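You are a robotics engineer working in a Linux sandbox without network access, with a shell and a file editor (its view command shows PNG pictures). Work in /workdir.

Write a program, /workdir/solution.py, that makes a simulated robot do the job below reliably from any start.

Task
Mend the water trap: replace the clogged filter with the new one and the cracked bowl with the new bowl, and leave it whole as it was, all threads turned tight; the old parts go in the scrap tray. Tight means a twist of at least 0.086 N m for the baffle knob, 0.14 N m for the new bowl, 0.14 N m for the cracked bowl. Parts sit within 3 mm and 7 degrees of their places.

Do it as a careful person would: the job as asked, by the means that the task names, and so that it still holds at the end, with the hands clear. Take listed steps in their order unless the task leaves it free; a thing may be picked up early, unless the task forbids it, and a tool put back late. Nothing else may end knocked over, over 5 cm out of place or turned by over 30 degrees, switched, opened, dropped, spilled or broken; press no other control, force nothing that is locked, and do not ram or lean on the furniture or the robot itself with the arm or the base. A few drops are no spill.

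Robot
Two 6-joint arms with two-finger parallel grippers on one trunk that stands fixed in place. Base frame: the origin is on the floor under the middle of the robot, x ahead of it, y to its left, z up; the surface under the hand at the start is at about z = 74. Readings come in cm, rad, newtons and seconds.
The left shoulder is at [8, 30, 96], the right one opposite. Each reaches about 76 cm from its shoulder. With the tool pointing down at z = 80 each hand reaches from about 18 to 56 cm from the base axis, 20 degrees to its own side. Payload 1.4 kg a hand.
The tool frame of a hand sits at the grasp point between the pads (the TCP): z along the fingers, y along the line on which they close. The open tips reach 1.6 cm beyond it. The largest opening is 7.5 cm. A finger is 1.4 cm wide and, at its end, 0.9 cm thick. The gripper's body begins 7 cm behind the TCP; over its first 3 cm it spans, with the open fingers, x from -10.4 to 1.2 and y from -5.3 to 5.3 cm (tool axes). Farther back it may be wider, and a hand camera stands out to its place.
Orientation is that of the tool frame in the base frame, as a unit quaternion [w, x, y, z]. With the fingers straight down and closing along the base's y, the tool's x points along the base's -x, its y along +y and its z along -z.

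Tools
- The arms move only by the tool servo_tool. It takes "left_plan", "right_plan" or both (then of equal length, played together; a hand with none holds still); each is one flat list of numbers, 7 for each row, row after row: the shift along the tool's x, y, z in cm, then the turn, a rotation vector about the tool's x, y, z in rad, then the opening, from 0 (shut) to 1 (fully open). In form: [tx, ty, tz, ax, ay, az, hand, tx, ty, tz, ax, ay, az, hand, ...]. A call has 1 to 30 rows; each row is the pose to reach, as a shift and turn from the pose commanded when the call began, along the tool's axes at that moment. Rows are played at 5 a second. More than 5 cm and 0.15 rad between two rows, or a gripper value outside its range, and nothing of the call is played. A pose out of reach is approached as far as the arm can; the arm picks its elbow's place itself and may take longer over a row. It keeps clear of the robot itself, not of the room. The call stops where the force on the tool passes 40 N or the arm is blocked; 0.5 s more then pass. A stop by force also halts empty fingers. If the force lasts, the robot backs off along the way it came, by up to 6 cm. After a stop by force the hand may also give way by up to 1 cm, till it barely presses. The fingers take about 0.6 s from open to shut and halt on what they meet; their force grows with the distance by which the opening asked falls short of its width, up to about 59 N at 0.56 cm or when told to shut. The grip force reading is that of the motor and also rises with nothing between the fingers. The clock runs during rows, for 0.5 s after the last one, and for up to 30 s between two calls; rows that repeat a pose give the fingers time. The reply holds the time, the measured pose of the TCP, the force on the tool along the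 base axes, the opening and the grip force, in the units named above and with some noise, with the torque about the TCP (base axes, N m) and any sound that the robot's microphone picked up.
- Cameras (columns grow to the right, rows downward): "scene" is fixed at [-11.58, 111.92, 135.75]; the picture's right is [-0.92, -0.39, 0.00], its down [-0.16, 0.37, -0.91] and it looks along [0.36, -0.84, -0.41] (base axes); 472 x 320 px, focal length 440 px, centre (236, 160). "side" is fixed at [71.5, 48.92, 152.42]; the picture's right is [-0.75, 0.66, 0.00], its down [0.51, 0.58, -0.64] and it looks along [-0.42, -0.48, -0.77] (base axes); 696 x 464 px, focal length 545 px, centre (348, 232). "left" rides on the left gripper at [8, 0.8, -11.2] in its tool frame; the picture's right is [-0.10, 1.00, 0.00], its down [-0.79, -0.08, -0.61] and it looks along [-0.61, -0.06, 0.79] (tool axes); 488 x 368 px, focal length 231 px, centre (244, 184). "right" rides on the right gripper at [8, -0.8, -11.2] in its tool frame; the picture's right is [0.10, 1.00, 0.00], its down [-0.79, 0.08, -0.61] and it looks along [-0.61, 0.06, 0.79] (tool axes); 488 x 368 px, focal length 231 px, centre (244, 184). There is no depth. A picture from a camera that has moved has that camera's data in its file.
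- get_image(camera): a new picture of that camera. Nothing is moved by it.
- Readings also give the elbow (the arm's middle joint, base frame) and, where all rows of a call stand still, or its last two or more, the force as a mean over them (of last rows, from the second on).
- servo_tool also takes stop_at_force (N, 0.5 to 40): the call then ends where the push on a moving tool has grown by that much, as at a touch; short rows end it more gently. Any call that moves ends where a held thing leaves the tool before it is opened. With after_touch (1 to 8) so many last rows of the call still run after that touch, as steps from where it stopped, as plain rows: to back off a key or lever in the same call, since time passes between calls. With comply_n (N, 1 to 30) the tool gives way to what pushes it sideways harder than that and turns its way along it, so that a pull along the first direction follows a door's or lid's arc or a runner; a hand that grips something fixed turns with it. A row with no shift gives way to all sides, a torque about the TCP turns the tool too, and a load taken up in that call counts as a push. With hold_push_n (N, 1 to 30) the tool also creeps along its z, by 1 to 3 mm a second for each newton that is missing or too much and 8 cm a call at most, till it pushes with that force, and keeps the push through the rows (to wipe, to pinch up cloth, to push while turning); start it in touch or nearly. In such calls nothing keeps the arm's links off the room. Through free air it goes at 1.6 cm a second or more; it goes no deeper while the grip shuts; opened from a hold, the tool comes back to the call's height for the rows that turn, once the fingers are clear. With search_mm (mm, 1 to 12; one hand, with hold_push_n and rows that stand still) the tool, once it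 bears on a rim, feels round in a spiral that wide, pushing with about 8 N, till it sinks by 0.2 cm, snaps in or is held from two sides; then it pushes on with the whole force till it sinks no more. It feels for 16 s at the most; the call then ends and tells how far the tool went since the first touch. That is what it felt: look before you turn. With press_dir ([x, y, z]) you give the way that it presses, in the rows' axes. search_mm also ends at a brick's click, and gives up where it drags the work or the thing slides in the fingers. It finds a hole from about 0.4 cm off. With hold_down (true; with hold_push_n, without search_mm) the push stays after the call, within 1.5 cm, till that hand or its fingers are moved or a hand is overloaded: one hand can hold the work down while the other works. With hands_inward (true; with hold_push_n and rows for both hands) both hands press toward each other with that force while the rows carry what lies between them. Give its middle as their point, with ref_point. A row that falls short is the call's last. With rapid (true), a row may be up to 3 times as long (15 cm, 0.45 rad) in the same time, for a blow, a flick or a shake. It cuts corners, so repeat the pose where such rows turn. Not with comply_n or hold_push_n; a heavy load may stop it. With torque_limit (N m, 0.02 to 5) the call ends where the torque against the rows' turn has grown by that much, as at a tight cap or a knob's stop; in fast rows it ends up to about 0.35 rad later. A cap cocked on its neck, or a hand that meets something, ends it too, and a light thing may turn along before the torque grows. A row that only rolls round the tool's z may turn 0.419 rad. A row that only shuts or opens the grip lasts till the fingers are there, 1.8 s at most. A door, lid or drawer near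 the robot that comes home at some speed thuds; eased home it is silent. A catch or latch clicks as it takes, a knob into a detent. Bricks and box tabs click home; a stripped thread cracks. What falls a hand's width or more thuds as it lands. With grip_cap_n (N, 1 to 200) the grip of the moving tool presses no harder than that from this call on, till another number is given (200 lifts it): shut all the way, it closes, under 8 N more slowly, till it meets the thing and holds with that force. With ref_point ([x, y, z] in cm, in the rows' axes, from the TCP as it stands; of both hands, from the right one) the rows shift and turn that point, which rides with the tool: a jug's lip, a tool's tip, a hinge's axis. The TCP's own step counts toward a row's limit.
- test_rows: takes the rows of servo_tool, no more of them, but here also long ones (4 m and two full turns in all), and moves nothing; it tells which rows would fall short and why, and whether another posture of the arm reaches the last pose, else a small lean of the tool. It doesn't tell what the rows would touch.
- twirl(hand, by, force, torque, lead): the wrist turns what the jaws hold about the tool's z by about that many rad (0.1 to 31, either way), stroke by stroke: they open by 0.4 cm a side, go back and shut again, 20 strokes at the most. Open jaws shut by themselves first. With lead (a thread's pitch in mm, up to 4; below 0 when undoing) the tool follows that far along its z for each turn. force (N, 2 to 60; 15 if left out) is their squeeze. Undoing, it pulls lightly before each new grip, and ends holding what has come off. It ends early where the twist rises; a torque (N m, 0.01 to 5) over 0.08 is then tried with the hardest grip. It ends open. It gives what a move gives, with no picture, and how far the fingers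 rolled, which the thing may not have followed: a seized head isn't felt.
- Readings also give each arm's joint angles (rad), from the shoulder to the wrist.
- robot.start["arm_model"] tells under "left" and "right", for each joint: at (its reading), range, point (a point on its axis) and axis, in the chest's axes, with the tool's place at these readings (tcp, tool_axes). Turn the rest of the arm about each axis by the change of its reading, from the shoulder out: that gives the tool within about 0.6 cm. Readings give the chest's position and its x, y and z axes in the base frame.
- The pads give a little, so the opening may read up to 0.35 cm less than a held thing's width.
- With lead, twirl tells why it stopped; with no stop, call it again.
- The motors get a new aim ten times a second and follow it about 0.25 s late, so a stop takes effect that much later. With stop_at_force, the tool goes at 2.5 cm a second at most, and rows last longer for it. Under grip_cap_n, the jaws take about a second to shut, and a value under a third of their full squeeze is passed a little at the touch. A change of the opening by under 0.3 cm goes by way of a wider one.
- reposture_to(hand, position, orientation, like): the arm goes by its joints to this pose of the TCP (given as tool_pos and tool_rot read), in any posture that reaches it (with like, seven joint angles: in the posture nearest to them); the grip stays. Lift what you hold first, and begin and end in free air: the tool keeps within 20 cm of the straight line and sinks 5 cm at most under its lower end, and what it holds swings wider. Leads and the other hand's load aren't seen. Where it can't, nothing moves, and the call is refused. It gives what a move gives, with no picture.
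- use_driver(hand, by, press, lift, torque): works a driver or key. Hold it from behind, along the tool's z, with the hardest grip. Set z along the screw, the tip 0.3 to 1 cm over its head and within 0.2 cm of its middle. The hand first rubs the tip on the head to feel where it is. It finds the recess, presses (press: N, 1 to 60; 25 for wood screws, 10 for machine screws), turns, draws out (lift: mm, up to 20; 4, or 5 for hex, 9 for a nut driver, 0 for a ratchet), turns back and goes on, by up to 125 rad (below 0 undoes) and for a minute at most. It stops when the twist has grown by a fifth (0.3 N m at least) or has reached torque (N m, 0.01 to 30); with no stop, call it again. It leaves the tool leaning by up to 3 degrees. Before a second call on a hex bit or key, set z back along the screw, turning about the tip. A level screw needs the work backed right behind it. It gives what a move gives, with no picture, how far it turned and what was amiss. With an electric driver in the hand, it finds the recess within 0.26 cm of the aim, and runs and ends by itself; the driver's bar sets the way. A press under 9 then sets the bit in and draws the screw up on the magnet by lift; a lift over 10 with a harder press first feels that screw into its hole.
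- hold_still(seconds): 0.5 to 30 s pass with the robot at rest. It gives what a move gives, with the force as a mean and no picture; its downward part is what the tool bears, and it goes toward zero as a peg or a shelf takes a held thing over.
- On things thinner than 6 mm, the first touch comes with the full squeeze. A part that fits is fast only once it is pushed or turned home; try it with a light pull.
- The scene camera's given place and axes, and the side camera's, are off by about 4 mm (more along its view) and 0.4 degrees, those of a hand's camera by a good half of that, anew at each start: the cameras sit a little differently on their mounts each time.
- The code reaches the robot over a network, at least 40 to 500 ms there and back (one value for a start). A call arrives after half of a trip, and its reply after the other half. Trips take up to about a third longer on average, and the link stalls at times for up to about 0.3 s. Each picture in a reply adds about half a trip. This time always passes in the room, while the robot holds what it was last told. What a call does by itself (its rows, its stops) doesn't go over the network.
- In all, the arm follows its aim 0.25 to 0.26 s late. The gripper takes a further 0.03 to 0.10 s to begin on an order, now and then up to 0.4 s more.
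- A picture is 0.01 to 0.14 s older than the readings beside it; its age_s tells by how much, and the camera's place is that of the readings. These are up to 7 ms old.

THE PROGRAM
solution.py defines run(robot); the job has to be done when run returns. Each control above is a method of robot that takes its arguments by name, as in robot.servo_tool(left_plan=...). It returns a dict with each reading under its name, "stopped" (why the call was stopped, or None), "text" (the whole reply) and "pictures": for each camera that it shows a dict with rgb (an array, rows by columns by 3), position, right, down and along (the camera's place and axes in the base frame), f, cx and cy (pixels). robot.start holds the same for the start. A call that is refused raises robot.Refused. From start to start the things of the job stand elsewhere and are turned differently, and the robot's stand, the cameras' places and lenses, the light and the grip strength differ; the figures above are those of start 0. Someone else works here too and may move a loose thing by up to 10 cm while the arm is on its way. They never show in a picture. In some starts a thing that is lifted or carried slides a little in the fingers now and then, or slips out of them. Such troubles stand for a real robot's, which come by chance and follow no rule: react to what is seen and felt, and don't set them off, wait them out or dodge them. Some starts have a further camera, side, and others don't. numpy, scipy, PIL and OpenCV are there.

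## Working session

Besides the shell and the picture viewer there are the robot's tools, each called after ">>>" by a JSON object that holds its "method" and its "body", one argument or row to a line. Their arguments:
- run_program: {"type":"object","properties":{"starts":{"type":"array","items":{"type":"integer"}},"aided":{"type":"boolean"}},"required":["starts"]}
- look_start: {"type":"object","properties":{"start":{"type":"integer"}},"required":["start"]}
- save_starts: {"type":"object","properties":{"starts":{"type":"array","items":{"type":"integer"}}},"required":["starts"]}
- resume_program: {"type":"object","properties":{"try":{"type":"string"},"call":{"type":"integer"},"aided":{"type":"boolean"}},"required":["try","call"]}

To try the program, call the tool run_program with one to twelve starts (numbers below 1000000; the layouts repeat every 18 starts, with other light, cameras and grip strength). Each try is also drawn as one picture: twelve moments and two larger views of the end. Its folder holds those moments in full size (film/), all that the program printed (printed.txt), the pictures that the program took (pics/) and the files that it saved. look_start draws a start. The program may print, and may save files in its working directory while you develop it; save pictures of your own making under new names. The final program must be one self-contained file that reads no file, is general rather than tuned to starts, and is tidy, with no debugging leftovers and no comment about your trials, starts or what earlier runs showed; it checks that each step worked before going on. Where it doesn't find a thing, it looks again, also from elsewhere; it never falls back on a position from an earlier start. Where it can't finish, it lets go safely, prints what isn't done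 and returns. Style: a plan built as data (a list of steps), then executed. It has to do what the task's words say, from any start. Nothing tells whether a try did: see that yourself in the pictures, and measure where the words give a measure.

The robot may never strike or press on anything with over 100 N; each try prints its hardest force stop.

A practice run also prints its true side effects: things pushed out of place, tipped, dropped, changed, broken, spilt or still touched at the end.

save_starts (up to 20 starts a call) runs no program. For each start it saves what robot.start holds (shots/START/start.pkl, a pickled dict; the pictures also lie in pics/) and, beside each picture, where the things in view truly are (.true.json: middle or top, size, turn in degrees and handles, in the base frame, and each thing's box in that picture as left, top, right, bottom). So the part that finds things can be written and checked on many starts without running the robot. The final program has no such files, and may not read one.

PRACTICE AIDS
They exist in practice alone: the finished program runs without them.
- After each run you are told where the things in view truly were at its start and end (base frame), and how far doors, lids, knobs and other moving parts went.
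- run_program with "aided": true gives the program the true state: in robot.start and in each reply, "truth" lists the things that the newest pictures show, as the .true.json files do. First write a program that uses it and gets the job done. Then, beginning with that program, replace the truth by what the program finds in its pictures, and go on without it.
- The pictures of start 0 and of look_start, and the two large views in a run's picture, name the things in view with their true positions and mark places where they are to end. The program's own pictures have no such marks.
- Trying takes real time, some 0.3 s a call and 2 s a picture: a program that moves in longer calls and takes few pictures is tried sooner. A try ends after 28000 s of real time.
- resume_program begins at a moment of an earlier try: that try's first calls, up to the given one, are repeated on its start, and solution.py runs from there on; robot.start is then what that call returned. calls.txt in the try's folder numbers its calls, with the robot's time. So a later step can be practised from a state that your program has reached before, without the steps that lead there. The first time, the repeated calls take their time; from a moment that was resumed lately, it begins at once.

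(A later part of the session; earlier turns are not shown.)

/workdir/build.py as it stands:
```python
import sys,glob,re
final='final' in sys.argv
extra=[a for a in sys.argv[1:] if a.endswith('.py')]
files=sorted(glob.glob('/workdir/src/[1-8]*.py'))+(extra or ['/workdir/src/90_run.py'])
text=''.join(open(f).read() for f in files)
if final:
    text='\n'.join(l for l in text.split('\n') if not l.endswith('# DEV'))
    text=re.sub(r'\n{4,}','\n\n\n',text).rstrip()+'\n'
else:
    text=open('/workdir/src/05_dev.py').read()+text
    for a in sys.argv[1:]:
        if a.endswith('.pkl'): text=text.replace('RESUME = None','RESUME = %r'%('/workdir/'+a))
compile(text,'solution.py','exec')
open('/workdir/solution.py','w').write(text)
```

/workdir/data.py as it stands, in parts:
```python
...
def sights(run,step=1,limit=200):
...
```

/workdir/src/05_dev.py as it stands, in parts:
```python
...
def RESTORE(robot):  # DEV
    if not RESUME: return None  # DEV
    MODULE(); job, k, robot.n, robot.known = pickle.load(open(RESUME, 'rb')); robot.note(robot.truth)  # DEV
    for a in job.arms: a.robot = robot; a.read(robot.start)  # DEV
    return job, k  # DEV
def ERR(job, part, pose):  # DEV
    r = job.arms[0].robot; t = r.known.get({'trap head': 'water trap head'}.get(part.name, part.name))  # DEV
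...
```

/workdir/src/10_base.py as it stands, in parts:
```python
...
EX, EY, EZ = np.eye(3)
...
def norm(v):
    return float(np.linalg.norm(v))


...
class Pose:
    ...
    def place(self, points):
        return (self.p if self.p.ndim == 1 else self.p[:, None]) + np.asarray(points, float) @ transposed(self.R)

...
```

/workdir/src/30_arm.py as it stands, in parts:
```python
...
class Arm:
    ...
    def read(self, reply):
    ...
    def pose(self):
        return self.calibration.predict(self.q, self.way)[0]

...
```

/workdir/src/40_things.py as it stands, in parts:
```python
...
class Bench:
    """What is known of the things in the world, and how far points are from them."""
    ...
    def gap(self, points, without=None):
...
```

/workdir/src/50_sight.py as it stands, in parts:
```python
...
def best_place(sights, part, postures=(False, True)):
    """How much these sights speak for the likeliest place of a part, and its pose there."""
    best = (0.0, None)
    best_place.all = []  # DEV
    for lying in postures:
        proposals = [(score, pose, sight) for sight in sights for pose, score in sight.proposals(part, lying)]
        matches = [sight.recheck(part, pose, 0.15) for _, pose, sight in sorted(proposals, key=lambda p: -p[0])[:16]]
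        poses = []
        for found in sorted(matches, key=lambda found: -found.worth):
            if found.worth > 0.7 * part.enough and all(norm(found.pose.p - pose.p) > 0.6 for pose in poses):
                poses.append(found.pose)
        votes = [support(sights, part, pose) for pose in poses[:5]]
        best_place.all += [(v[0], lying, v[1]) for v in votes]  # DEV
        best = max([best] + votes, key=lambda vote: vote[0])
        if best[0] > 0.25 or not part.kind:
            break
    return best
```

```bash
                self.search(thing)
        if not bench.in_tray(part.middle, 0.8):
            self.fetch(part, self.tray_sites)
            self.set_down(self.tray_sites)
        if not bench.in_tray(part.middle, 0.8):
            raise Trouble(f"the {name} is not in the tray")

    def set_aside(self, name):
        part = self.bench.parts[name]
        if part.pose is None:
            self.search(part)
        if self.bench.on_trap(part):
            self.fetch(part, self.free_sites)
            self.set_down(self.free_sites)
        if self.bench.on_trap(part):
            raise Trouble(f"the {name} is still on the trap")

    def measure_stud(self):
        if not self.inspect(self.bench.head):
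            raise Trouble("the bare stud of the trap is not seen")

    def mount(self, name):
        """Lowers a part over the stud till it rests on the trap."""
        part = self.bench.parts[name]
        kind = part.kind
        if part.pose is None:
            self.search(part)
        if not self.bench.on_trap(part) or part.pose.p[2] > kind.loose + 0.25:
            self.fetch(part, self.trap_sites, 0.0 if kind is BOWL else 0.55)
            arm = self.held.arm
            if not any(self.lower_over_stud() for _ in range(3)):
                raise Trouble(f"the {name} keeps sliding in the fingers")
            part.pose = along(at_height(self.bench.trap, kind.loose))
            self.let_go(arm, kind)
        height = self.height_on_trap(part)
        if height is None or height > kind.loose + 0.25:
            raise Trouble(f"the {name} did not go onto the trap")

    def lower_over_stud(self):
        """Takes the held part down to where it rests. False where it slid in the fingers on the way."""
        arm, kind = self.held.arm, self.held.part.kind
        tool = self.bring_over(self.trap_sites)[1]
        for height in kind.entries:
            if not self.slip_over(height, tool.R):
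                self.glide_to(arm, self.raised(arm, arm.pose, 0.0, STUD_TOP + 2.0 - arm.pose.place(self.held.inside.p)[2]), speed=5.0)
                return False
        foot, above = self.held.inside.p, np.inf
        while 0.35 < arm.pose.place(foot)[2] - kind.loose < above - 0.2:
            above = arm.pose.place(foot)[2] - kind.loose
            self.glide_to(arm, Pose(at_height(self.bench.trap, kind.loose + max(above - 0.9, 0.0)) - tool.R @ foot, tool.R), speed=3.0)
            LOG('     down', arm.pose.place(foot) - self.bench.trap)  # DEV
        return True

    def slip_over(self, height, R):
        """Centres the held part over an edge of the trap and lowers it past. False where it slid in the fingers."""
        arm, foot = self.held.arm, self.held.inside.p
        for feeler in FEELERS:
            entry = at_height(self.bench.trap + feeler, height)
            start = Pose(entry - 0.45 * arm.dip_way(foot)[0] - R @ foot, R)
            if abs(arm.pose.p[2] - start.p[2] - 1.0) > 0.5:
                self.glide_to(arm, start.moved(EZ * 1.0))
            self.glide_to(arm, start, speed=5.0)
            arm.relax(rest=0)
            for _ in range(2):
                if not self.sits_still(self.look(arm)):
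                    return False
                self.centre(foot, entry)
            arm.dip(arm.pose.place(foot)[2] - height + 0.55, foot)
            sight = self.look(arm)
            LOG('     dipped', arm.pose.place(foot) - entry)  # DEV
            if not self.sits_still(sight):
                return False
            if arm.pose.place(foot)[2] < height - 0.15:
                return True
        raise Trouble(f"the {self.held.part.name} does not go over the stud")

    def centre(self, foot, entry):
        arm = self.held.arm
        for _ in range(6):
            at = arm.pose.place(foot)
            miss = entry - at - arm.dip_way(foot)[0] * (at[2] - entry[2])
            LOG('     miss', miss[:2], 'above %.2f' % (at[2] - entry[2]))  # DEV
            if norm(miss) < 0.05:
                break
            arm.trim(miss, foot)

    def screw_on(self, name):
        part = self.bench.parts[name]
        kind = part.kind
        if not self.bench.on_trap(part):
            raise Trouble(f"the {name} is not on the trap", back=1)
        twist = self.straddle(part)
        tight = twist.do_up((part.pose.p[2] - kind.seat) / kind.pitch + 2.0)
        part.pose = along(twist.foot)
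        self.glide_to(twist.arm, twist.leave())
        height = self.height_on_trap(part)
        if height is None or height > kind.seat + 0.2 or not tight:
            raise Trouble(f"the {name} did not screw down tight", back=1)

    def withdraw(self):
        for arm in self.arms:
            if not arm.parked:
                self.park(arm)
E
cat > src/90_run.py <<'E'


# ---------------------------------------------------------------- the plan

PLAN = [
    ("find the trap, the tray and the new parts", Fitter.look_round, ()),
    ("unscrew the cracked bowl", Fitter.unscrew, ("cracked bowl",)),
    ("put the cracked bowl in the scrap tray", Fitter.scrap, ("cracked bowl",)),
    ("unscrew the baffle knob", Fitter.unscrew, ("baffle knob",)),
    ("set the baffle knob aside", Fitter.set_aside, ("baffle knob",)),
    ("put the clogged filter in the scrap tray", Fitter.scrap, ("clogged filter",)),
    ("measure the bare stud", Fitter.measure_stud, ()),
    ("put the new filter on the stud", Fitter.mount, ("new filter",)),
    ("put the baffle knob on the stud", Fitter.mount, ("baffle knob",)),
    ("screw the baffle knob tight", Fitter.screw_on, ("baffle knob",)),
    ("put the new bowl on the trap", Fitter.mount, ("new bowl",)),
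    ("screw the new bowl tight", Fitter.screw_on, ("new bowl",)),
    ("take the hands clear", Fitter.withdraw, ()),
]
TRIES_PER_STEP = 6


def run(robot):
    robot = Tap(robot)  # DEV
    fitter, done, failures = Fitter(robot), 0, [0] * len(PLAN)
    fitter, done = RESTORE(robot) or (fitter, 0)  # DEV

    def attempt(words, action, *things):
        """The trouble that an action ran into, or None."""
        try:
            action(fitter, *things)
        except (Trouble, robot.Refused) as trouble:
            print(f"Trouble while trying to {words}: {trouble}")
            LOG('TROUBLE', words, trouble)  # DEV
            return trouble
        return None

    while done < len(PLAN) and failures[done] < TRIES_PER_STEP:
        words, action, things = PLAN[done]
        LOG('=====', done, words); STORE(robot, fitter, done)  # DEV
        trouble = attempt(words, action, *things)
        if trouble is None:
            done += 1
        else:
            failures[done] += 1
            done -= getattr(trouble, "back", 0)
            all(attempt("free the hands", Fitter.recover) for _ in range(3))
    if done < len(PLAN):
        attempt("take the hands clear", Fitter.withdraw)
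    print("Not done: " + "; ".join(words for words, _, _ in PLAN[done:]) if done < len(PLAN) else "The water trap is mended.")
E
python3 - <<'E'
s=open('/workdir/src/50_sight.py').read()
s=s.replace("PINCHED = np.array([0.5, 0.06, 0.5, 0.015, 0.2, 0.015])","PINCHED = np.array([0.5, 0.06, 0.5, 0.015, 0.2, 0.015])\nPINCHED_STILL = np.array([0.005, 0.005, 0.005, 0.002, 0.002, 0.002])")
open('/workdir/src/50_sight.py','w').write(s)
s=open('/workdir/src/05_dev.py').read()
s=s.replace("keep = job.views; job.views = []; ","").replace("    job.views = keep; LOG(","    LOG(").replace("open('state_%d.pkl' % k, 'wb')","open('state_%d_%d.pkl' % (k, robot.n), 'wb')")
s+='''def ERR(job, part, pose):  # DEV
    r = job.arms[0].robot; t = r.known.get({'trap head': 'water trap head'}.get(part.name, part.name))  # DEV
    if not t or r.board is None: return ''  # DEV
    return 'E%s t%d' % (pose.place(EZ * part.shape.height / 2) - (np.array(t['centre']) - r.board), t['tilt'])  # DEV
'''
open('/workdir/src/05_dev.py','w').write(s)
E
python3 build.py && python3 -m pyflakes solution.py 2>&1 | head; python3 -c "
from lib import *
import pickle
print(len(pickle.dumps(Bench())))"; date
```

```text
python3.13: No module named pyflakes
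5005
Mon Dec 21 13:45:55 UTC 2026
```

```bash
cd /workdir; python3 - <<'E'
s=open('src/50_sight.py').read()
s=s.replace('''            if found.worth > 0.7 * part.enough and all(norm(found.pose.p - pose.p) > 0.6 for pose in poses):
                poses.append(found.pose)
''','''            if found.worth > 0.7 * part.enough and all(norm(found.pose.p - pose.p) > 0.6 for pose in poses):
                if not part.kind or sights[0].bench.gap(found.pose.place([EZ * part.shape.height / 2]), part)[0] > 0.3:
                    poses.append(found.pose)
''')
open('src/50_sight.py','w').write(s)
s=open('src/05_dev.py').read()
s=s.replace("    for a in job.arms: a.robot = robot; a.read(robot.start)  # DEV\n","    for a in job.arms: a.robot = robot; a.read(robot.start)  # DEV\n    for n, p in Bench().parts.items(): q = job.bench.parts[n]; q.kind, q.shape, q.marks, q.enough = p.kind, p.shape, p.marks, p.enough  # DEV\n")
open('src/05_dev.py','w').write(s)
E
python3 build.py; cat > lg.sh <<'E'
#!/bin/bash
# usage: lg.sh run  -> condensed log
grep -v '^fix\|^anchor\|^SAVED\|^travel\|stroke w\|^     miss\|^     down' runs/$1/log.txt | sed 's/array(//g; s/np.float64//g; s/,  */ /g; s/  */ /g; s/\[ /[/g; s/[()]//g' | cut -c1-${2:-170}
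E
chmod +x lg.sh
```

```text
(no output)
```

>>> {"method": "run_program", "body": {
  "starts": [4,16,6,13],
  "aided": true
}}

```text
start 4: the program ran to its end; ended at 2247 s after 860 calls; force stops 0; side effects: trap head was pushed out of place; trap nut is still touched; picture: runs/027_start4/film.png
truly, at the start (base frame, cm): new filter middle [42.9, -3.0, 76.2], turned -83.0 degrees; new bowl middle [45.6, 28.6, 77.6], turned 124.0 degrees; cracked bowl middle [40.5, 6.5, 81.6], turned -90.0 degrees; scrap tray top [52.2, 10.7, 75.4], turned 172.0 degrees; water trap head middle [40.0, 6.5, 78.7], turned -90.0 degrees; repair board middle [45.5, 5.0, 75.0], turned -90.0 degrees; scrap tray middle [52.2, 10.7, 76.2], turned 172.0 degrees
truly, at the end (base frame, cm): swirl vane middle [22.5, 43.0, 92.9], turned -78.0 degrees; new filter middle [22.4, 42.9, 94.7], turned -76.0 degrees; baffle knob middle [22.4, 43.0, 97.2], turned -105.0 degrees; new bowl middle [45.6, 28.6, 77.6], turned 124.0 degrees; clogged filter middle [52.0, 8.6, 76.6], turned -144.0 degrees; cracked bowl middle [53.0, 14.3, 79.0], turned 125.0 degrees; scrap tray top [52.2, 10.8, 75.4], turned 172.0 degrees; water trap head middle [22.0, 42.9, 93.1], turned -78.0 degrees
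Trouble while trying to put the baffle knob on the stud: the baffle knob does not go over the stud
Trouble while trying to free the hands: there is no room to put the baffle knob down
Trouble while trying to free the hands: there is no room to put the baffle knob down
Trouble while trying to free the hands: there is no room to put the baffle knob down
Trouble while trying to put the baffle knob on the stud: not found: baffle knob
Trouble while trying to free the hands: there is no room to put the baffle knob down
Trouble while trying to free the hands: there is no room to put the baffle knob down
Trouble while trying to free the hands: there is no room to put the baffle knob down
Trouble while trying to put the baffle knob on the stud: not found: baffle knob
Trouble while trying to free the hands: there is no room to put the baffle knob down
Trouble while trying to free the hands: there is no room to put the baffle knob down
Trouble while trying to free the hands: there is no room to put the baffle knob down
Trouble while trying to put the baffle knob on the stud: not found: baffle knob
Trouble while trying to free the hands: there is no room to put the baffle knob down
Trouble while trying to free the hands: there is no room to put the baffle knob down
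Trouble while trying to free the hands: there is no room to put the baffle knob down
Trouble while trying to put the baffle knob on the stud: not found: baffle knob
Trouble while trying to free the hands: there is no room to put the baffle knob down
Trouble while trying to free the hands: there is no room to put the baffle knob down
Trouble while trying to free the hands: there is no room to put the baffle knob down
Trouble while trying to put the baffle knob on the stud: not found: baffle knob
Trouble while trying to free the hands: there is no room to put the baffle knob down
Trouble while trying to free the hands: there is no room to put the baffle knob down
Trouble while trying to free the hands: there is no room to put the baffle knob down
Not done: put the baffle knob on the stud; screw the baffle knob tight; put the new bowl on the trap; screw the new bowl tight; take the hands clear

start 16: the program ran to its end; ended at 1260 s after 635 calls; force stops 0; side effects: none; picture: runs/027_start16/film.png
truly, at the start (base frame, cm): new filter middle [22.9, 14.7, 75.2], turned -39.0 degrees; new bowl middle [26.4, 5.6, 78.6], turned -175.0 degrees; cracked bowl middle [35.5, 6.5, 81.6], turned -90.0 degrees; scrap tray top [36.0, -8.0, 75.4], turned -90.0 degrees; scrap tray middle [36.0, -8.0, 76.2], turned -90.0 degrees; water trap head middle [35.0, 6.5, 78.7], turned -90.0 degrees; repair board middle [40.5, 5.0, 75.0], turned -90.0 degrees; trap leaflet middle [69.5, 5.0, 87.3], turned -90.0 degrees
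truly, at the end (base frame, cm): swirl vane middle [35.5, 6.5, 78.6], turned -91.0 degrees; new filter middle [22.9, 14.7, 75.2], turned -39.0 degrees; baffle knob middle [40.3, 16.2, 75.7], turned 48.0 degrees; new bowl middle [26.5, 5.6, 78.6], turned -175.0 degrees; clogged filter middle [38.6, -7.8, 76.6], turned -1.0 degrees; cracked bowl middle [32.2, -7.9, 79.0], turned -144.0 degrees; scrap tray top [36.0, -8.0, 75.4], turned -90.0 degrees; water trap head middle [35.0, 6.4, 78.7], turned -90.0 degrees; scrap tray middle [36.0, -8.0, 76.2], turned -90.0 degrees
Trouble while trying to put the new filter on the stud: the new filter could not be picked up
Trouble while trying to put the new filter on the stud: the new filter could not be picked up
Trouble while trying to put the new filter on the stud: the new filter could not be picked up
Trouble while trying to put the new filter on the stud: the new filter could not be picked up
Trouble while trying to put the new filter on the stud: the new filter could not be picked up
Trouble while trying to put the new filter on the stud: the new filter could not be picked up
Not done: put the new filter on the stud; put the baffle knob on the stud; screw the baffle knob tight; put the new bowl on the trap; screw the new bowl tight; take the hands clear

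start 6: the program ran to its end; ended at 2432 s after 1023 calls; force stops 0; side effects: trap head was pushed out of place; picture: runs/027_start6/film.png
truly, at the start (base frame, cm): new filter middle [38.6, 3.2, 76.2], turned -84.0 degrees; new bowl middle [36.9, 26.2, 76.1], turned 1.0 degrees; cracked bowl middle [45.5, 1.5, 81.6], turned -90.0 degrees; scrap tray top [46.0, -13.0, 75.4], turned -90.0 degrees; scrap tray middle [46.0, -13.0, 76.2], turned -90.0 degrees; water trap head middle [45.0, 1.5, 78.7], turned -90.0 degrees; repair board middle [50.5, 0.0, 75.0], turned -90.0 degrees
truly, at the end (base frame, cm): swirl vane middle [42.1, 15.3, 78.6], turned -70.0 degrees; new filter middle [42.1, 15.2, 80.4], turned -54.0 degrees; baffle knob middle [42.1, 15.2, 82.9], turned -1.0 degrees; new bowl middle [36.9, 26.2, 76.1], turned 1.0 degrees; clogged filter middle [48.5, -11.5, 76.6], turned -136.0 degrees; cracked bowl middle [42.0, -12.8, 79.0], turned 162.0 degrees; scrap tray top [46.0, -13.0, 75.4], turned -90.0 degrees; water trap head middle [41.7, 15.1, 78.7], turned -69.0 degrees; scrap tray middle [46.0, -13.0, 76.2], turned -90.0 degrees
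Trouble while trying to put the new filter on the stud: the new filter does not go over the stud
Trouble while trying to put the new filter on the stud: there is no room to put the new filter down
Trouble while trying to put the baffle knob on the stud: the baffle knob keeps sliding in the fingers
Trouble while trying to free the hands: not found: baffle knob
Trouble while trying to put the baffle knob on the stud: not found: baffle knob
Trouble while trying to put the baffle knob on the stud: not found: baffle knob
Trouble while trying to put the baffle knob on the stud: not found: baffle knob
Trouble while trying to put the baffle knob on the stud: not found: baffle knob
Trouble while trying to put the baffle knob on the stud: not found: baffle knob
Not done: put the baffle knob on the stud; screw the baffle knob tight; put the new bowl on the trap; screw the new bowl tight; take the hands clear

start 13: the program ran to its end; ended at 1397 s after 510 calls; force stops 0; side effects: none; picture: runs/027_start13/film.png
truly, at the start (base frame, cm): new filter middle [28.2, 8.3, 76.2], turned 106.0 degrees; new bowl middle [26.9, 29.5, 77.6], turned -112.0 degrees; cracked bowl middle [35.5, 6.5, 81.6], turned -90.0 degrees; scrap tray top [36.0, -8.0, 75.4], turned -90.0 degrees; water trap head middle [35.0, 6.5, 78.7], turned -90.0 degrees; scrap tray middle [36.0, -8.0, 76.2], turned -90.0 degrees; repair board middle [40.5, 5.0, 75.0], turned -90.0 degrees; trap leaflet middle [70.1, 4.6, 87.3], turned -87.0 degrees
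truly, at the end (base frame, cm): swirl vane middle [35.5, 6.5, 78.6], turned -92.0 degrees; new filter middle [35.5, 6.5, 80.4], turned 73.0 degrees; baffle knob middle [35.5, 6.5, 82.3], turned 168.0 degrees; new bowl middle [35.5, 6.5, 81.6], turned -109.0 degrees; clogged filter middle [38.4, -7.7, 76.6], turned 15.0 degrees; cracked bowl middle [31.9, -7.9, 79.0], turned -144.0 degrees; scrap tray top [36.0, -8.0, 75.4], turned -90.0 degrees; scrap tray middle [36.0, -8.0, 76.2], turned -90.0 degrees; water trap head middle [35.0, 6.5, 78.7], turned -91.0 degrees
The water trap is mended.
```

```bash
cd /workdir; ./lg.sh 027_start13 150
```

```text
===== 0 find the trap the tray and the new parts
no fix right pw 0.50
spot cracked bowl 0.92 [-5.03 1.47 3.03] [0.01 0.01 1. ] E[-0. -0.01 0. ] t0
spot scrap tray 1.14 [-4.31 -13.01 -0.07] [-0.04 -0.05 1. ] E[0.14 -0.07 -0.07] t0
spot new bowl 0.26 [-13.68 24.57 -0.93] [-0. -0. 1.] E[-0.08 0.06 0.05] t0
spot new filter 1.05 [-12.35 3.29 -0.01] [0.02 0. 1. ] E[-0.03 -0.01 -0.01] t0
===== 1 unscrew the cracked bowl
spot new bowl 0.00 None None
spot new bowl 0.00 None None
 gauge cracked bowl q 0.49 shown 2.00 [0.04 0.01 3.06] [-0. 0.] 'E[0.01 -0.01 0.03] t0'
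strokes left 0.0 -2.7251307077961457 1.4248692922038395
spot scrap tray 0.00 None None
spot new bowl 0.00 None None
 gauge cracked bowl q 0.51 shown 2.00 [-0.02 -0.06 3.43] [-0. -0.] 'E[-0.03 0.03 0.01] t0'
===== 2 put the cracked bowl in the scrap tray
choose cracked bowl 6.29 'left' [-5.13 1.54 7.18] [0. 0. -1.] 2.2
 confirm cracked bowl q 0.47 shown 1.00 [-0.02 0.06 0.16] 'E[-0.06 0.08 0.17] t0'
spot new bowl 0.00 None None
 confirm cracked bowl q 0.49 shown 1.00 [0.02 0.03 0.15] 'E[-0.05 0.1 0.16] t0'
 confirm cracked bowl q 0.55 shown 1.00 [0.09 -0.08 0.04] 'E[0.01 0.02 0.05] t0'
 gripped cracked bowl 4.04
 confirm cracked bowl q 0.57 shown 0.99 [0. 0.05 0.14] 'E[-0.03 0.06 0.15] t1'
 head 181 still 38.3 risen 170.8
 in hand cracked bowl same q 0.47 free q 0.53 [0.04 0.05 -0.12 -0.01 -0. -0. ] err E[-0.06 -0. 0. ] t1 w 4.04
 in hand cracked bowl same q 0.59 free q 0.72 [-0.1 0.03 -0.01 -0. -0.01 -0. ] err E[-0.03 -0.09 -0.05] t0 w 4.04
SLID cracked bowl [0.1 0.01 0.01 0. -0.01 0. ] E[0.02 -0.08 -0.03] t0
 confirm scrap tray q 0.38 shown 0.80 [-0.16 -0.29 0.13] 'E[-0.05 -0.3 0.12] t0'
search scrap tray [-4.36 -13.07 1.2 ]
spot scrap tray 0.00 None None
no fix right pw 0.48
spot scrap tray 1.62 [-4.68 -13.14 -0.01] [-0. 0.01 1. ] E[-0.19 -0.12 -0.01] t0
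 in hand cracked bowl same q 0.76 free q 0.75 [0.01 -0.01 -0.03 -0. -0. -0. ] err E[0.01 -0.06 -0.06] t1 w 4.04
 confirm scrap tray q 0.52 shown 0.81 [0.15 0.24 -0.08] 'E[-0.05 0.11 -0.08] t0'
spot scrap tray 0.00 None None
spot new filter 0.00 None None
spot new bowl 0.00 None None
 confirm cracked bowl q 0.73 shown 1.00 [-0.07 0.17 0.07] 'E[-0.05 -0.05 0.04] t0'
===== 3 unscrew the baffle knob
spot new bowl 0.00 None None
spot new bowl 0.00 None None
 gauge baffle knob q 0.83 shown 2.00 [0.06 0.04 6.62] [-0.01 0. ] 'E[0.03 -0.03 0.01] t0'
strokes left 0.0 -2.724693393381955 1.4253066066180304
spot new bowl 0.00 None None
 gauge baffle knob q 0.65 shown 2.00 [-0.06 0.02 7.18] [0.02 0.01] 'E[-0.02 -0. -0.03] t0'
===== 4 set the baffle knob aside
choose baffle knob 5.56 'left' [-5.13 1.6 9.03] [0. 0. -1.] 2.2
 confirm baffle knob q 0.72 shown 1.00 [0. 0.04 0.09] 'E[-0.02 0.04 0.06] t0'
spot new bowl 0.00 None None
 confirm baffle knob q 0.74 shown 1.00 [-0.02 0.01 0.15] 'E[-0.05 0.06 0.12] t0'
 confirm baffle knob q 0.67 shown 1.00 [0.04 -0.04 0.07] 'E[-0.01 0.03 0.04] t0'
 gripped baffle knob 2.51
 confirm baffle knob q 0.66 shown 1.00 [0.06 -0.24 -0.05] 'E[0.05 -0.11 -0.07] t1'
 head 434 still 107.9 risen 282.7
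 in hand baffle knob same q 0.57 free q 0.61 [-0.26 -0. 0.33 -0. -0.07 -0. ] err E[0.08 -0.08 -0.02] t1 w 2.51
 in hand baffle knob same q 0.60 free q 0.63 [-0.07 0.03 0.08 -0. -0.05 -0. ] err E[0.02 -0.03 -0.03] t0 w 2.51
spot new bowl 0.00 None None
 confirm baffle knob q 0.66 shown 1.00 [0.14 -0.11 -0.04] 'E[0.04 -0.01 -0.05] t0'
===== 5 put the clogged filter in the scrap tray
choose clogged filter 6.73 'left' [-5.13 1.58 6.45] [0. 0. -1.] 2.2
 confirm clogged filter q 0.68 shown 0.96 [0.02 0.08 0.06] 'E[-0.01 0.13 0.06] t0'
spot new bowl 0.00 None None
 confirm clogged filter q 0.66 shown 0.95 [-0. 0.02 0.04] 'E[-0.01 0.14 0.04] t0'
 confirm clogged filter q 0.62 shown 0.95 [-0.01 0.02 0.05] 'E[-0.02 0.14 0.05] t0'
 gripped clogged filter 1.77
 confirm clogged filter q 0.66 shown 0.95 [0.07 -0.1 -0.06] 'E[0.07 -0.06 -0.06] t0'
 in hand clogged filter same q 0.76 free q 0.75 [-0.03 -0.02 0.03 0. -0.01 -0. ] err E[0.05 -0.01 -0.04] t0 w 1.77
 in hand clogged filter same q 0.65 free q 0.70 [-0.17 -0.03 0.25 0.01 -0.01 0. ] err E[-0.02 -0.03 -0.03] t0 w 1.77
 confirm scrap tray q 0.87 shown 0.73 [-0.11 -0.23 -0.02] 'E[-0.17 -0.13 -0.02] t0'
spot baffle knob 0.00 None None
 confirm clogged filter q 0.68 shown 1.00 [-0.07 0.27 -0.2 ] 'E[0.05 0.07 -0.2 ] t0'
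===== 6 measure the bare stud
spot scrap tray 0.00 None None
spot baffle knob 0.00 None None
spot new bowl 0.00 None None
 gauge trap head q 0.65 shown 2.00 [0.02 -0.01 -0.01] [0.01 -0.01] 'E[0.43 -0.03 0.04] t0'
===== 7 put the new filter on the stud
choose new filter 4.72 'left' [-12.31 3.4 2.26] [-0.08 -0.29 -0.96] 2.2
 confirm new filter q 0.83 shown 1.00 [0.02 0.04 0.08] 'E[-0.02 0.02 0.08] t0'
spot baffle knob 0.00 None None
spot new bowl 0.00 [-6.65 3.11 -0.08] [-0.01 -0. 1. ] E[6.9 -21.4 0.9] t0
 confirm new filter q 0.25 shown 1.00 [0.25 0.86 0.05] 'E[-5.08 -6.12 0.05] t0'
spot new filter 0.00 None None
search new filter [-12.32 3.32 1.2 ]
spot new filter 0.53 [-6.96 10.34 -0.02] [-0.02 0.01 1. ] E[0.02 0.04 -0.02] t0
choose new filter 5.30 'left' [-6.87 10.34 2.26] [-0.3 0. -0.96] 2.2
 confirm new filter q 0.93 shown 1.00 [0.01 0.01 0.01] 'E[0.01 0.05 0.01] t0'
 confirm new filter q 0.91 shown 1.00 [0.03 0.01 -0. ] 'E[0.02 0.06 -0. ] t0'
 confirm new filter q 0.87 shown 1.00 [-0.01 0. 0.09] 'E[-0.01 0.06 0.09] t0'
 gripped new filter 1.83
 confirm new filter q 0.58 shown 1.00 [0.05 -0.18 -0.05] 'E[0.03 -0.02 -0.05] t0'
 in hand new filter same q 0.56 free q 0.66 [-0.73 -0.02 0.24 0. -0.22 0. ] err E[0.03 0.07 -0.02] t0 w 1.83
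 in hand new filter same q 0.48 free q 0.53 [-0.11 0.02 0.21 -0.01 -0.01 -0. ] err E[0.03 0.02 0.02] t1 w 1.83
spot new bowl 0.00 None None
 in hand new filter same q 0.45 free q 0.50 [-0.08 -0.01 0.21 0.01 0. 0. ] err E[0.02 -0.01 0.02] t0 w 1.83
 in hand new filter same q 0.47 free q 0.51 [-0.11 0. 0.2 0. -0.01 0. ] err E[0.06 -0.01 0.03] t1 w 1.83
 dipped [-0.07 0.1 -0.37]
 in hand new filter same q 0.48 free q 0.53 [-0.14 0. 0.26 -0. -0. -0. ] err E[0.01 0.04 0.03] t2 w 1.83
spot baffle knob 0.00 None None
spot new bowl 0.00 None None
spot baffle knob 0.00 None None
spot new bowl 0.00 None None
 gauge new filter q 0.77 shown 1.90 [-0.01 0.08 4.17] [0.01 -0.01] 'E[0.04 0.02 -0.03] t0'
===== 8 put the baffle knob on the stud
choose baffle knob 5.88 'left' [0.36 11.12 1.95] [-0.37 -0.37 -0.85] 2.2
 confirm baffle knob q 0.73 shown 1.00 [-0.05 0.02 -0.03] 'E[-0.01 0.02 -0.04] t0'
spot scrap tray 0.00 None None
 confirm baffle knob q 1.00 shown 1.00 [-0. 0. 0.07] 'E[-0.01 0.02 0.06] t0'
 confirm baffle knob q 0.98 shown 1.00 [-0. 0. 0.12] 'E[-0.02 0.02 0.11] t0'
 gripped baffle knob 2.45
 confirm baffle knob q 0.92 shown 1.00 [0.05 -0.05 0.12] 'E[0.03 -0.02 0.11] t0'
 in hand baffle knob same q 0.93 free q 0.96 [0.15 -0. -0.1 0. 0.05 -0. ] err E[-0.01 0.08 -0.05] t0 w 2.45
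 in hand baffle knob same q 0.56 free q 0.49 [0.62 -0.01 -0.51 0. 0.16 0. ] err E[-0.02 -0.01 -0.03] t0 w 2.45
 in hand baffle knob same q 0.70 free q 0.69 [0.27 0.02 -0.16 -0. 0.09 -0. ] err E[0.05 -0.05 0.02] t0 w 2.45
 in hand baffle knob same q 0.77 free q 0.76 [0.24 0.03 -0.12 -0.01 0.09 -0.01] err E[-0.03 -0.04 -0.06] t0 w 2.45
 dipped [-0.01 0.01 -0.29]
 in hand baffle knob same q 0.63 free q 0.72 [-0.11 -0.04 0.41 0.01 0.09 0. ] err E[0.05 0.04 0. ] t1 w 2.45
spot scrap tray 0.00 None None
spot new bowl 0.00 None None
 gauge baffle knob q 0.55 shown 2.00 [-0.05 -0.03 7.2 ] [-0. 0.01] 'E[-0.01 0.01 -0.01] t0'
===== 9 screw the baffle knob tight
strokes left 0.0 -2.7247465999811418 1.4252534000188435
 [410 servo_tool t=1149] stopped in row 7 left hand: the torque grew by the amount asked; the commanded pose is now the measured one []
 [417 servo_tool t=1169] stopped in row 23 left hand: the torque grew by the amount asked; the commanded pose is now the measured one []
spot new bowl 0.00 None None
spot new bowl 0.00 None None
 gauge baffle knob q 0.66 shown 2.00 [0.03 -0.03 6.61] [-0. 0.02] 'E[0.02 -0.01 0. ] t0'
===== 10 put the new bowl on the trap
choose new bowl 5.47 'left' [-13.72 24.41 2.75] [0. 0. -1.] 2.2
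 confirm new bowl q 0.57 shown 1.00 [0.01 -0.04 0.13] 'E[-0.08 -0.01 0.1 ] t0'
spot scrap tray 0.00 None None
 confirm new bowl q 0.51 shown 1.00 [0.03 0.03 0.13] 'E[-0.06 -0.02 0.1 ] t0'
 confirm new bowl q 0.66 shown 1.00 [0.03 0.1 -0.04] 'E[-0.05 0.05 -0.06] t0'
 gripped new bowl 4.08
 confirm new bowl q 0.71 shown 0.99 [0.01 0.02 0.01] 'E[0.04 0.03 -0.02] t0'
 in hand new bowl same q 0.66 free q 0.70 [-0.06 -0.01 0. 0. -0.02 0. ] err E[-0.04 0.04 -0.04] t0 w 4.08
 in hand new bowl same q 0.65 free q 0.73 [-0.04 0.01 -0.02 0. -0.02 0. ] err E[0.08 0.05 0.03] t0 w 4.08
spot scrap tray 0.00 None None
 in hand new bowl same q 0.66 free q 0.74 [-0.04 0.01 -0.03 0. -0.02 0. ] err E[0.02 -0.03 0.07] t0 w 4.08
 in hand new bowl same q 0.63 free q 0.71 [-0.04 0. -0.03 0. -0.02 0. ] err E[-0.01 -0.01 0.03] t1 w 4.08
 dipped [-0.18 0.16 -0.55]
 in hand new bowl same q 0.66 free q 0.72 [-0.04 0.01 -0.03 0. -0.02 0. ] err E[0.06 0.01 0.02] t2 w 4.08
 in hand new bowl same q 0.68 free q 0.73 [-0.04 0.01 -0.06 0. -0.02 0. ] err E[0.02 -0.04 0.02] t0 w 4.08
 in hand new bowl same q 0.68 free q 0.72 [-0.04 0. -0.06 0. -0.02 0. ] err E[0.02 -0.05 0.02] t0 w 4.08
 dipped [0. 0.02 -0.4 ]
 in hand new bowl same q 0.69 free q 0.76 [-0.04 0.01 -0.06 0. -0.03 0. ] err E[-0.01 -0.01 0.07] t1 w 4.06
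spot scrap tray 0.00 None None
 gauge new bowl q 0.47 shown 2.00 [-0.03 0.02 3.47] [-0. -0.] 'E[-0.02 0. 0.04] t0'
===== 11 screw the new bowl tight
strokes left 0.0 -2.724803744124271 1.4251962558757143
 [492 servo_tool t=1356] stopped in row 4 left hand: the torque grew by the amount asked; the commanded pose is now the measured one []
 [499 servo_tool t=1372] stopped in row 14 left hand: the torque grew by the amount asked; the commanded pose is now the measured one []
 gauge new bowl q 0.54 shown 2.00 [0.05 -0. 3.05] [-0.01 -0. ] 'E[0.01 -0. 0.02] t0'
===== 12 take the hands clear
```

```bash
cd /workdir && ls && ls runs | tail -8 && wc -l src/*.py && cat lg.sh
```

```text
A.pkl
build.py
cal.pkl
cal1.py
cal2.py
cal3.py
cal4.py
data.py
dev.py
exp
fing.pkl
fing.py
fing2.py
fr.pkl
fr1.py
fr2.py
fr3.py
lg.sh
lib.py
mont.py
old
pics
runs
shots
solution.py
src
start0
t1.py
t10.py
t11.py
t12.py
t13.py
t2.py
t20.py
t21.py
t22.py
t23.py
t24.py
t3.py
t4.py
t5.py
t6.py
t7.py
t8.py
t9.py
t_anchor.py
tr.py
view
026_start35
026_start5
026_start6
026_start9
027_start13
027_start16
027_start4
027_start6
    47 src/05_dev.py
   141 src/10_base.py
   250 src/20_view.py
   390 src/30_arm.py
   130 src/35_shapes.py
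   216 src/40_things.py
   224 src/50_sight.py
   238 src/55_watch.py
   184 src/60_job.py
   242 src/70_trap.py
    50 src/90_run.py
  2112 total
#!/bin/bash
# usage: lg.sh run  -> condensed log
grep -v '^fix\|^anchor\|^SAVED\|^travel\|stroke w\|^     miss\|^     down' runs/$1/log.txt | sed 's/array(//g; s/np.float64//g; s/,  */ /g; s/  */ /g; s/\[ /[/g; s/[()]//g' | cut -c1-${2:-170}
```

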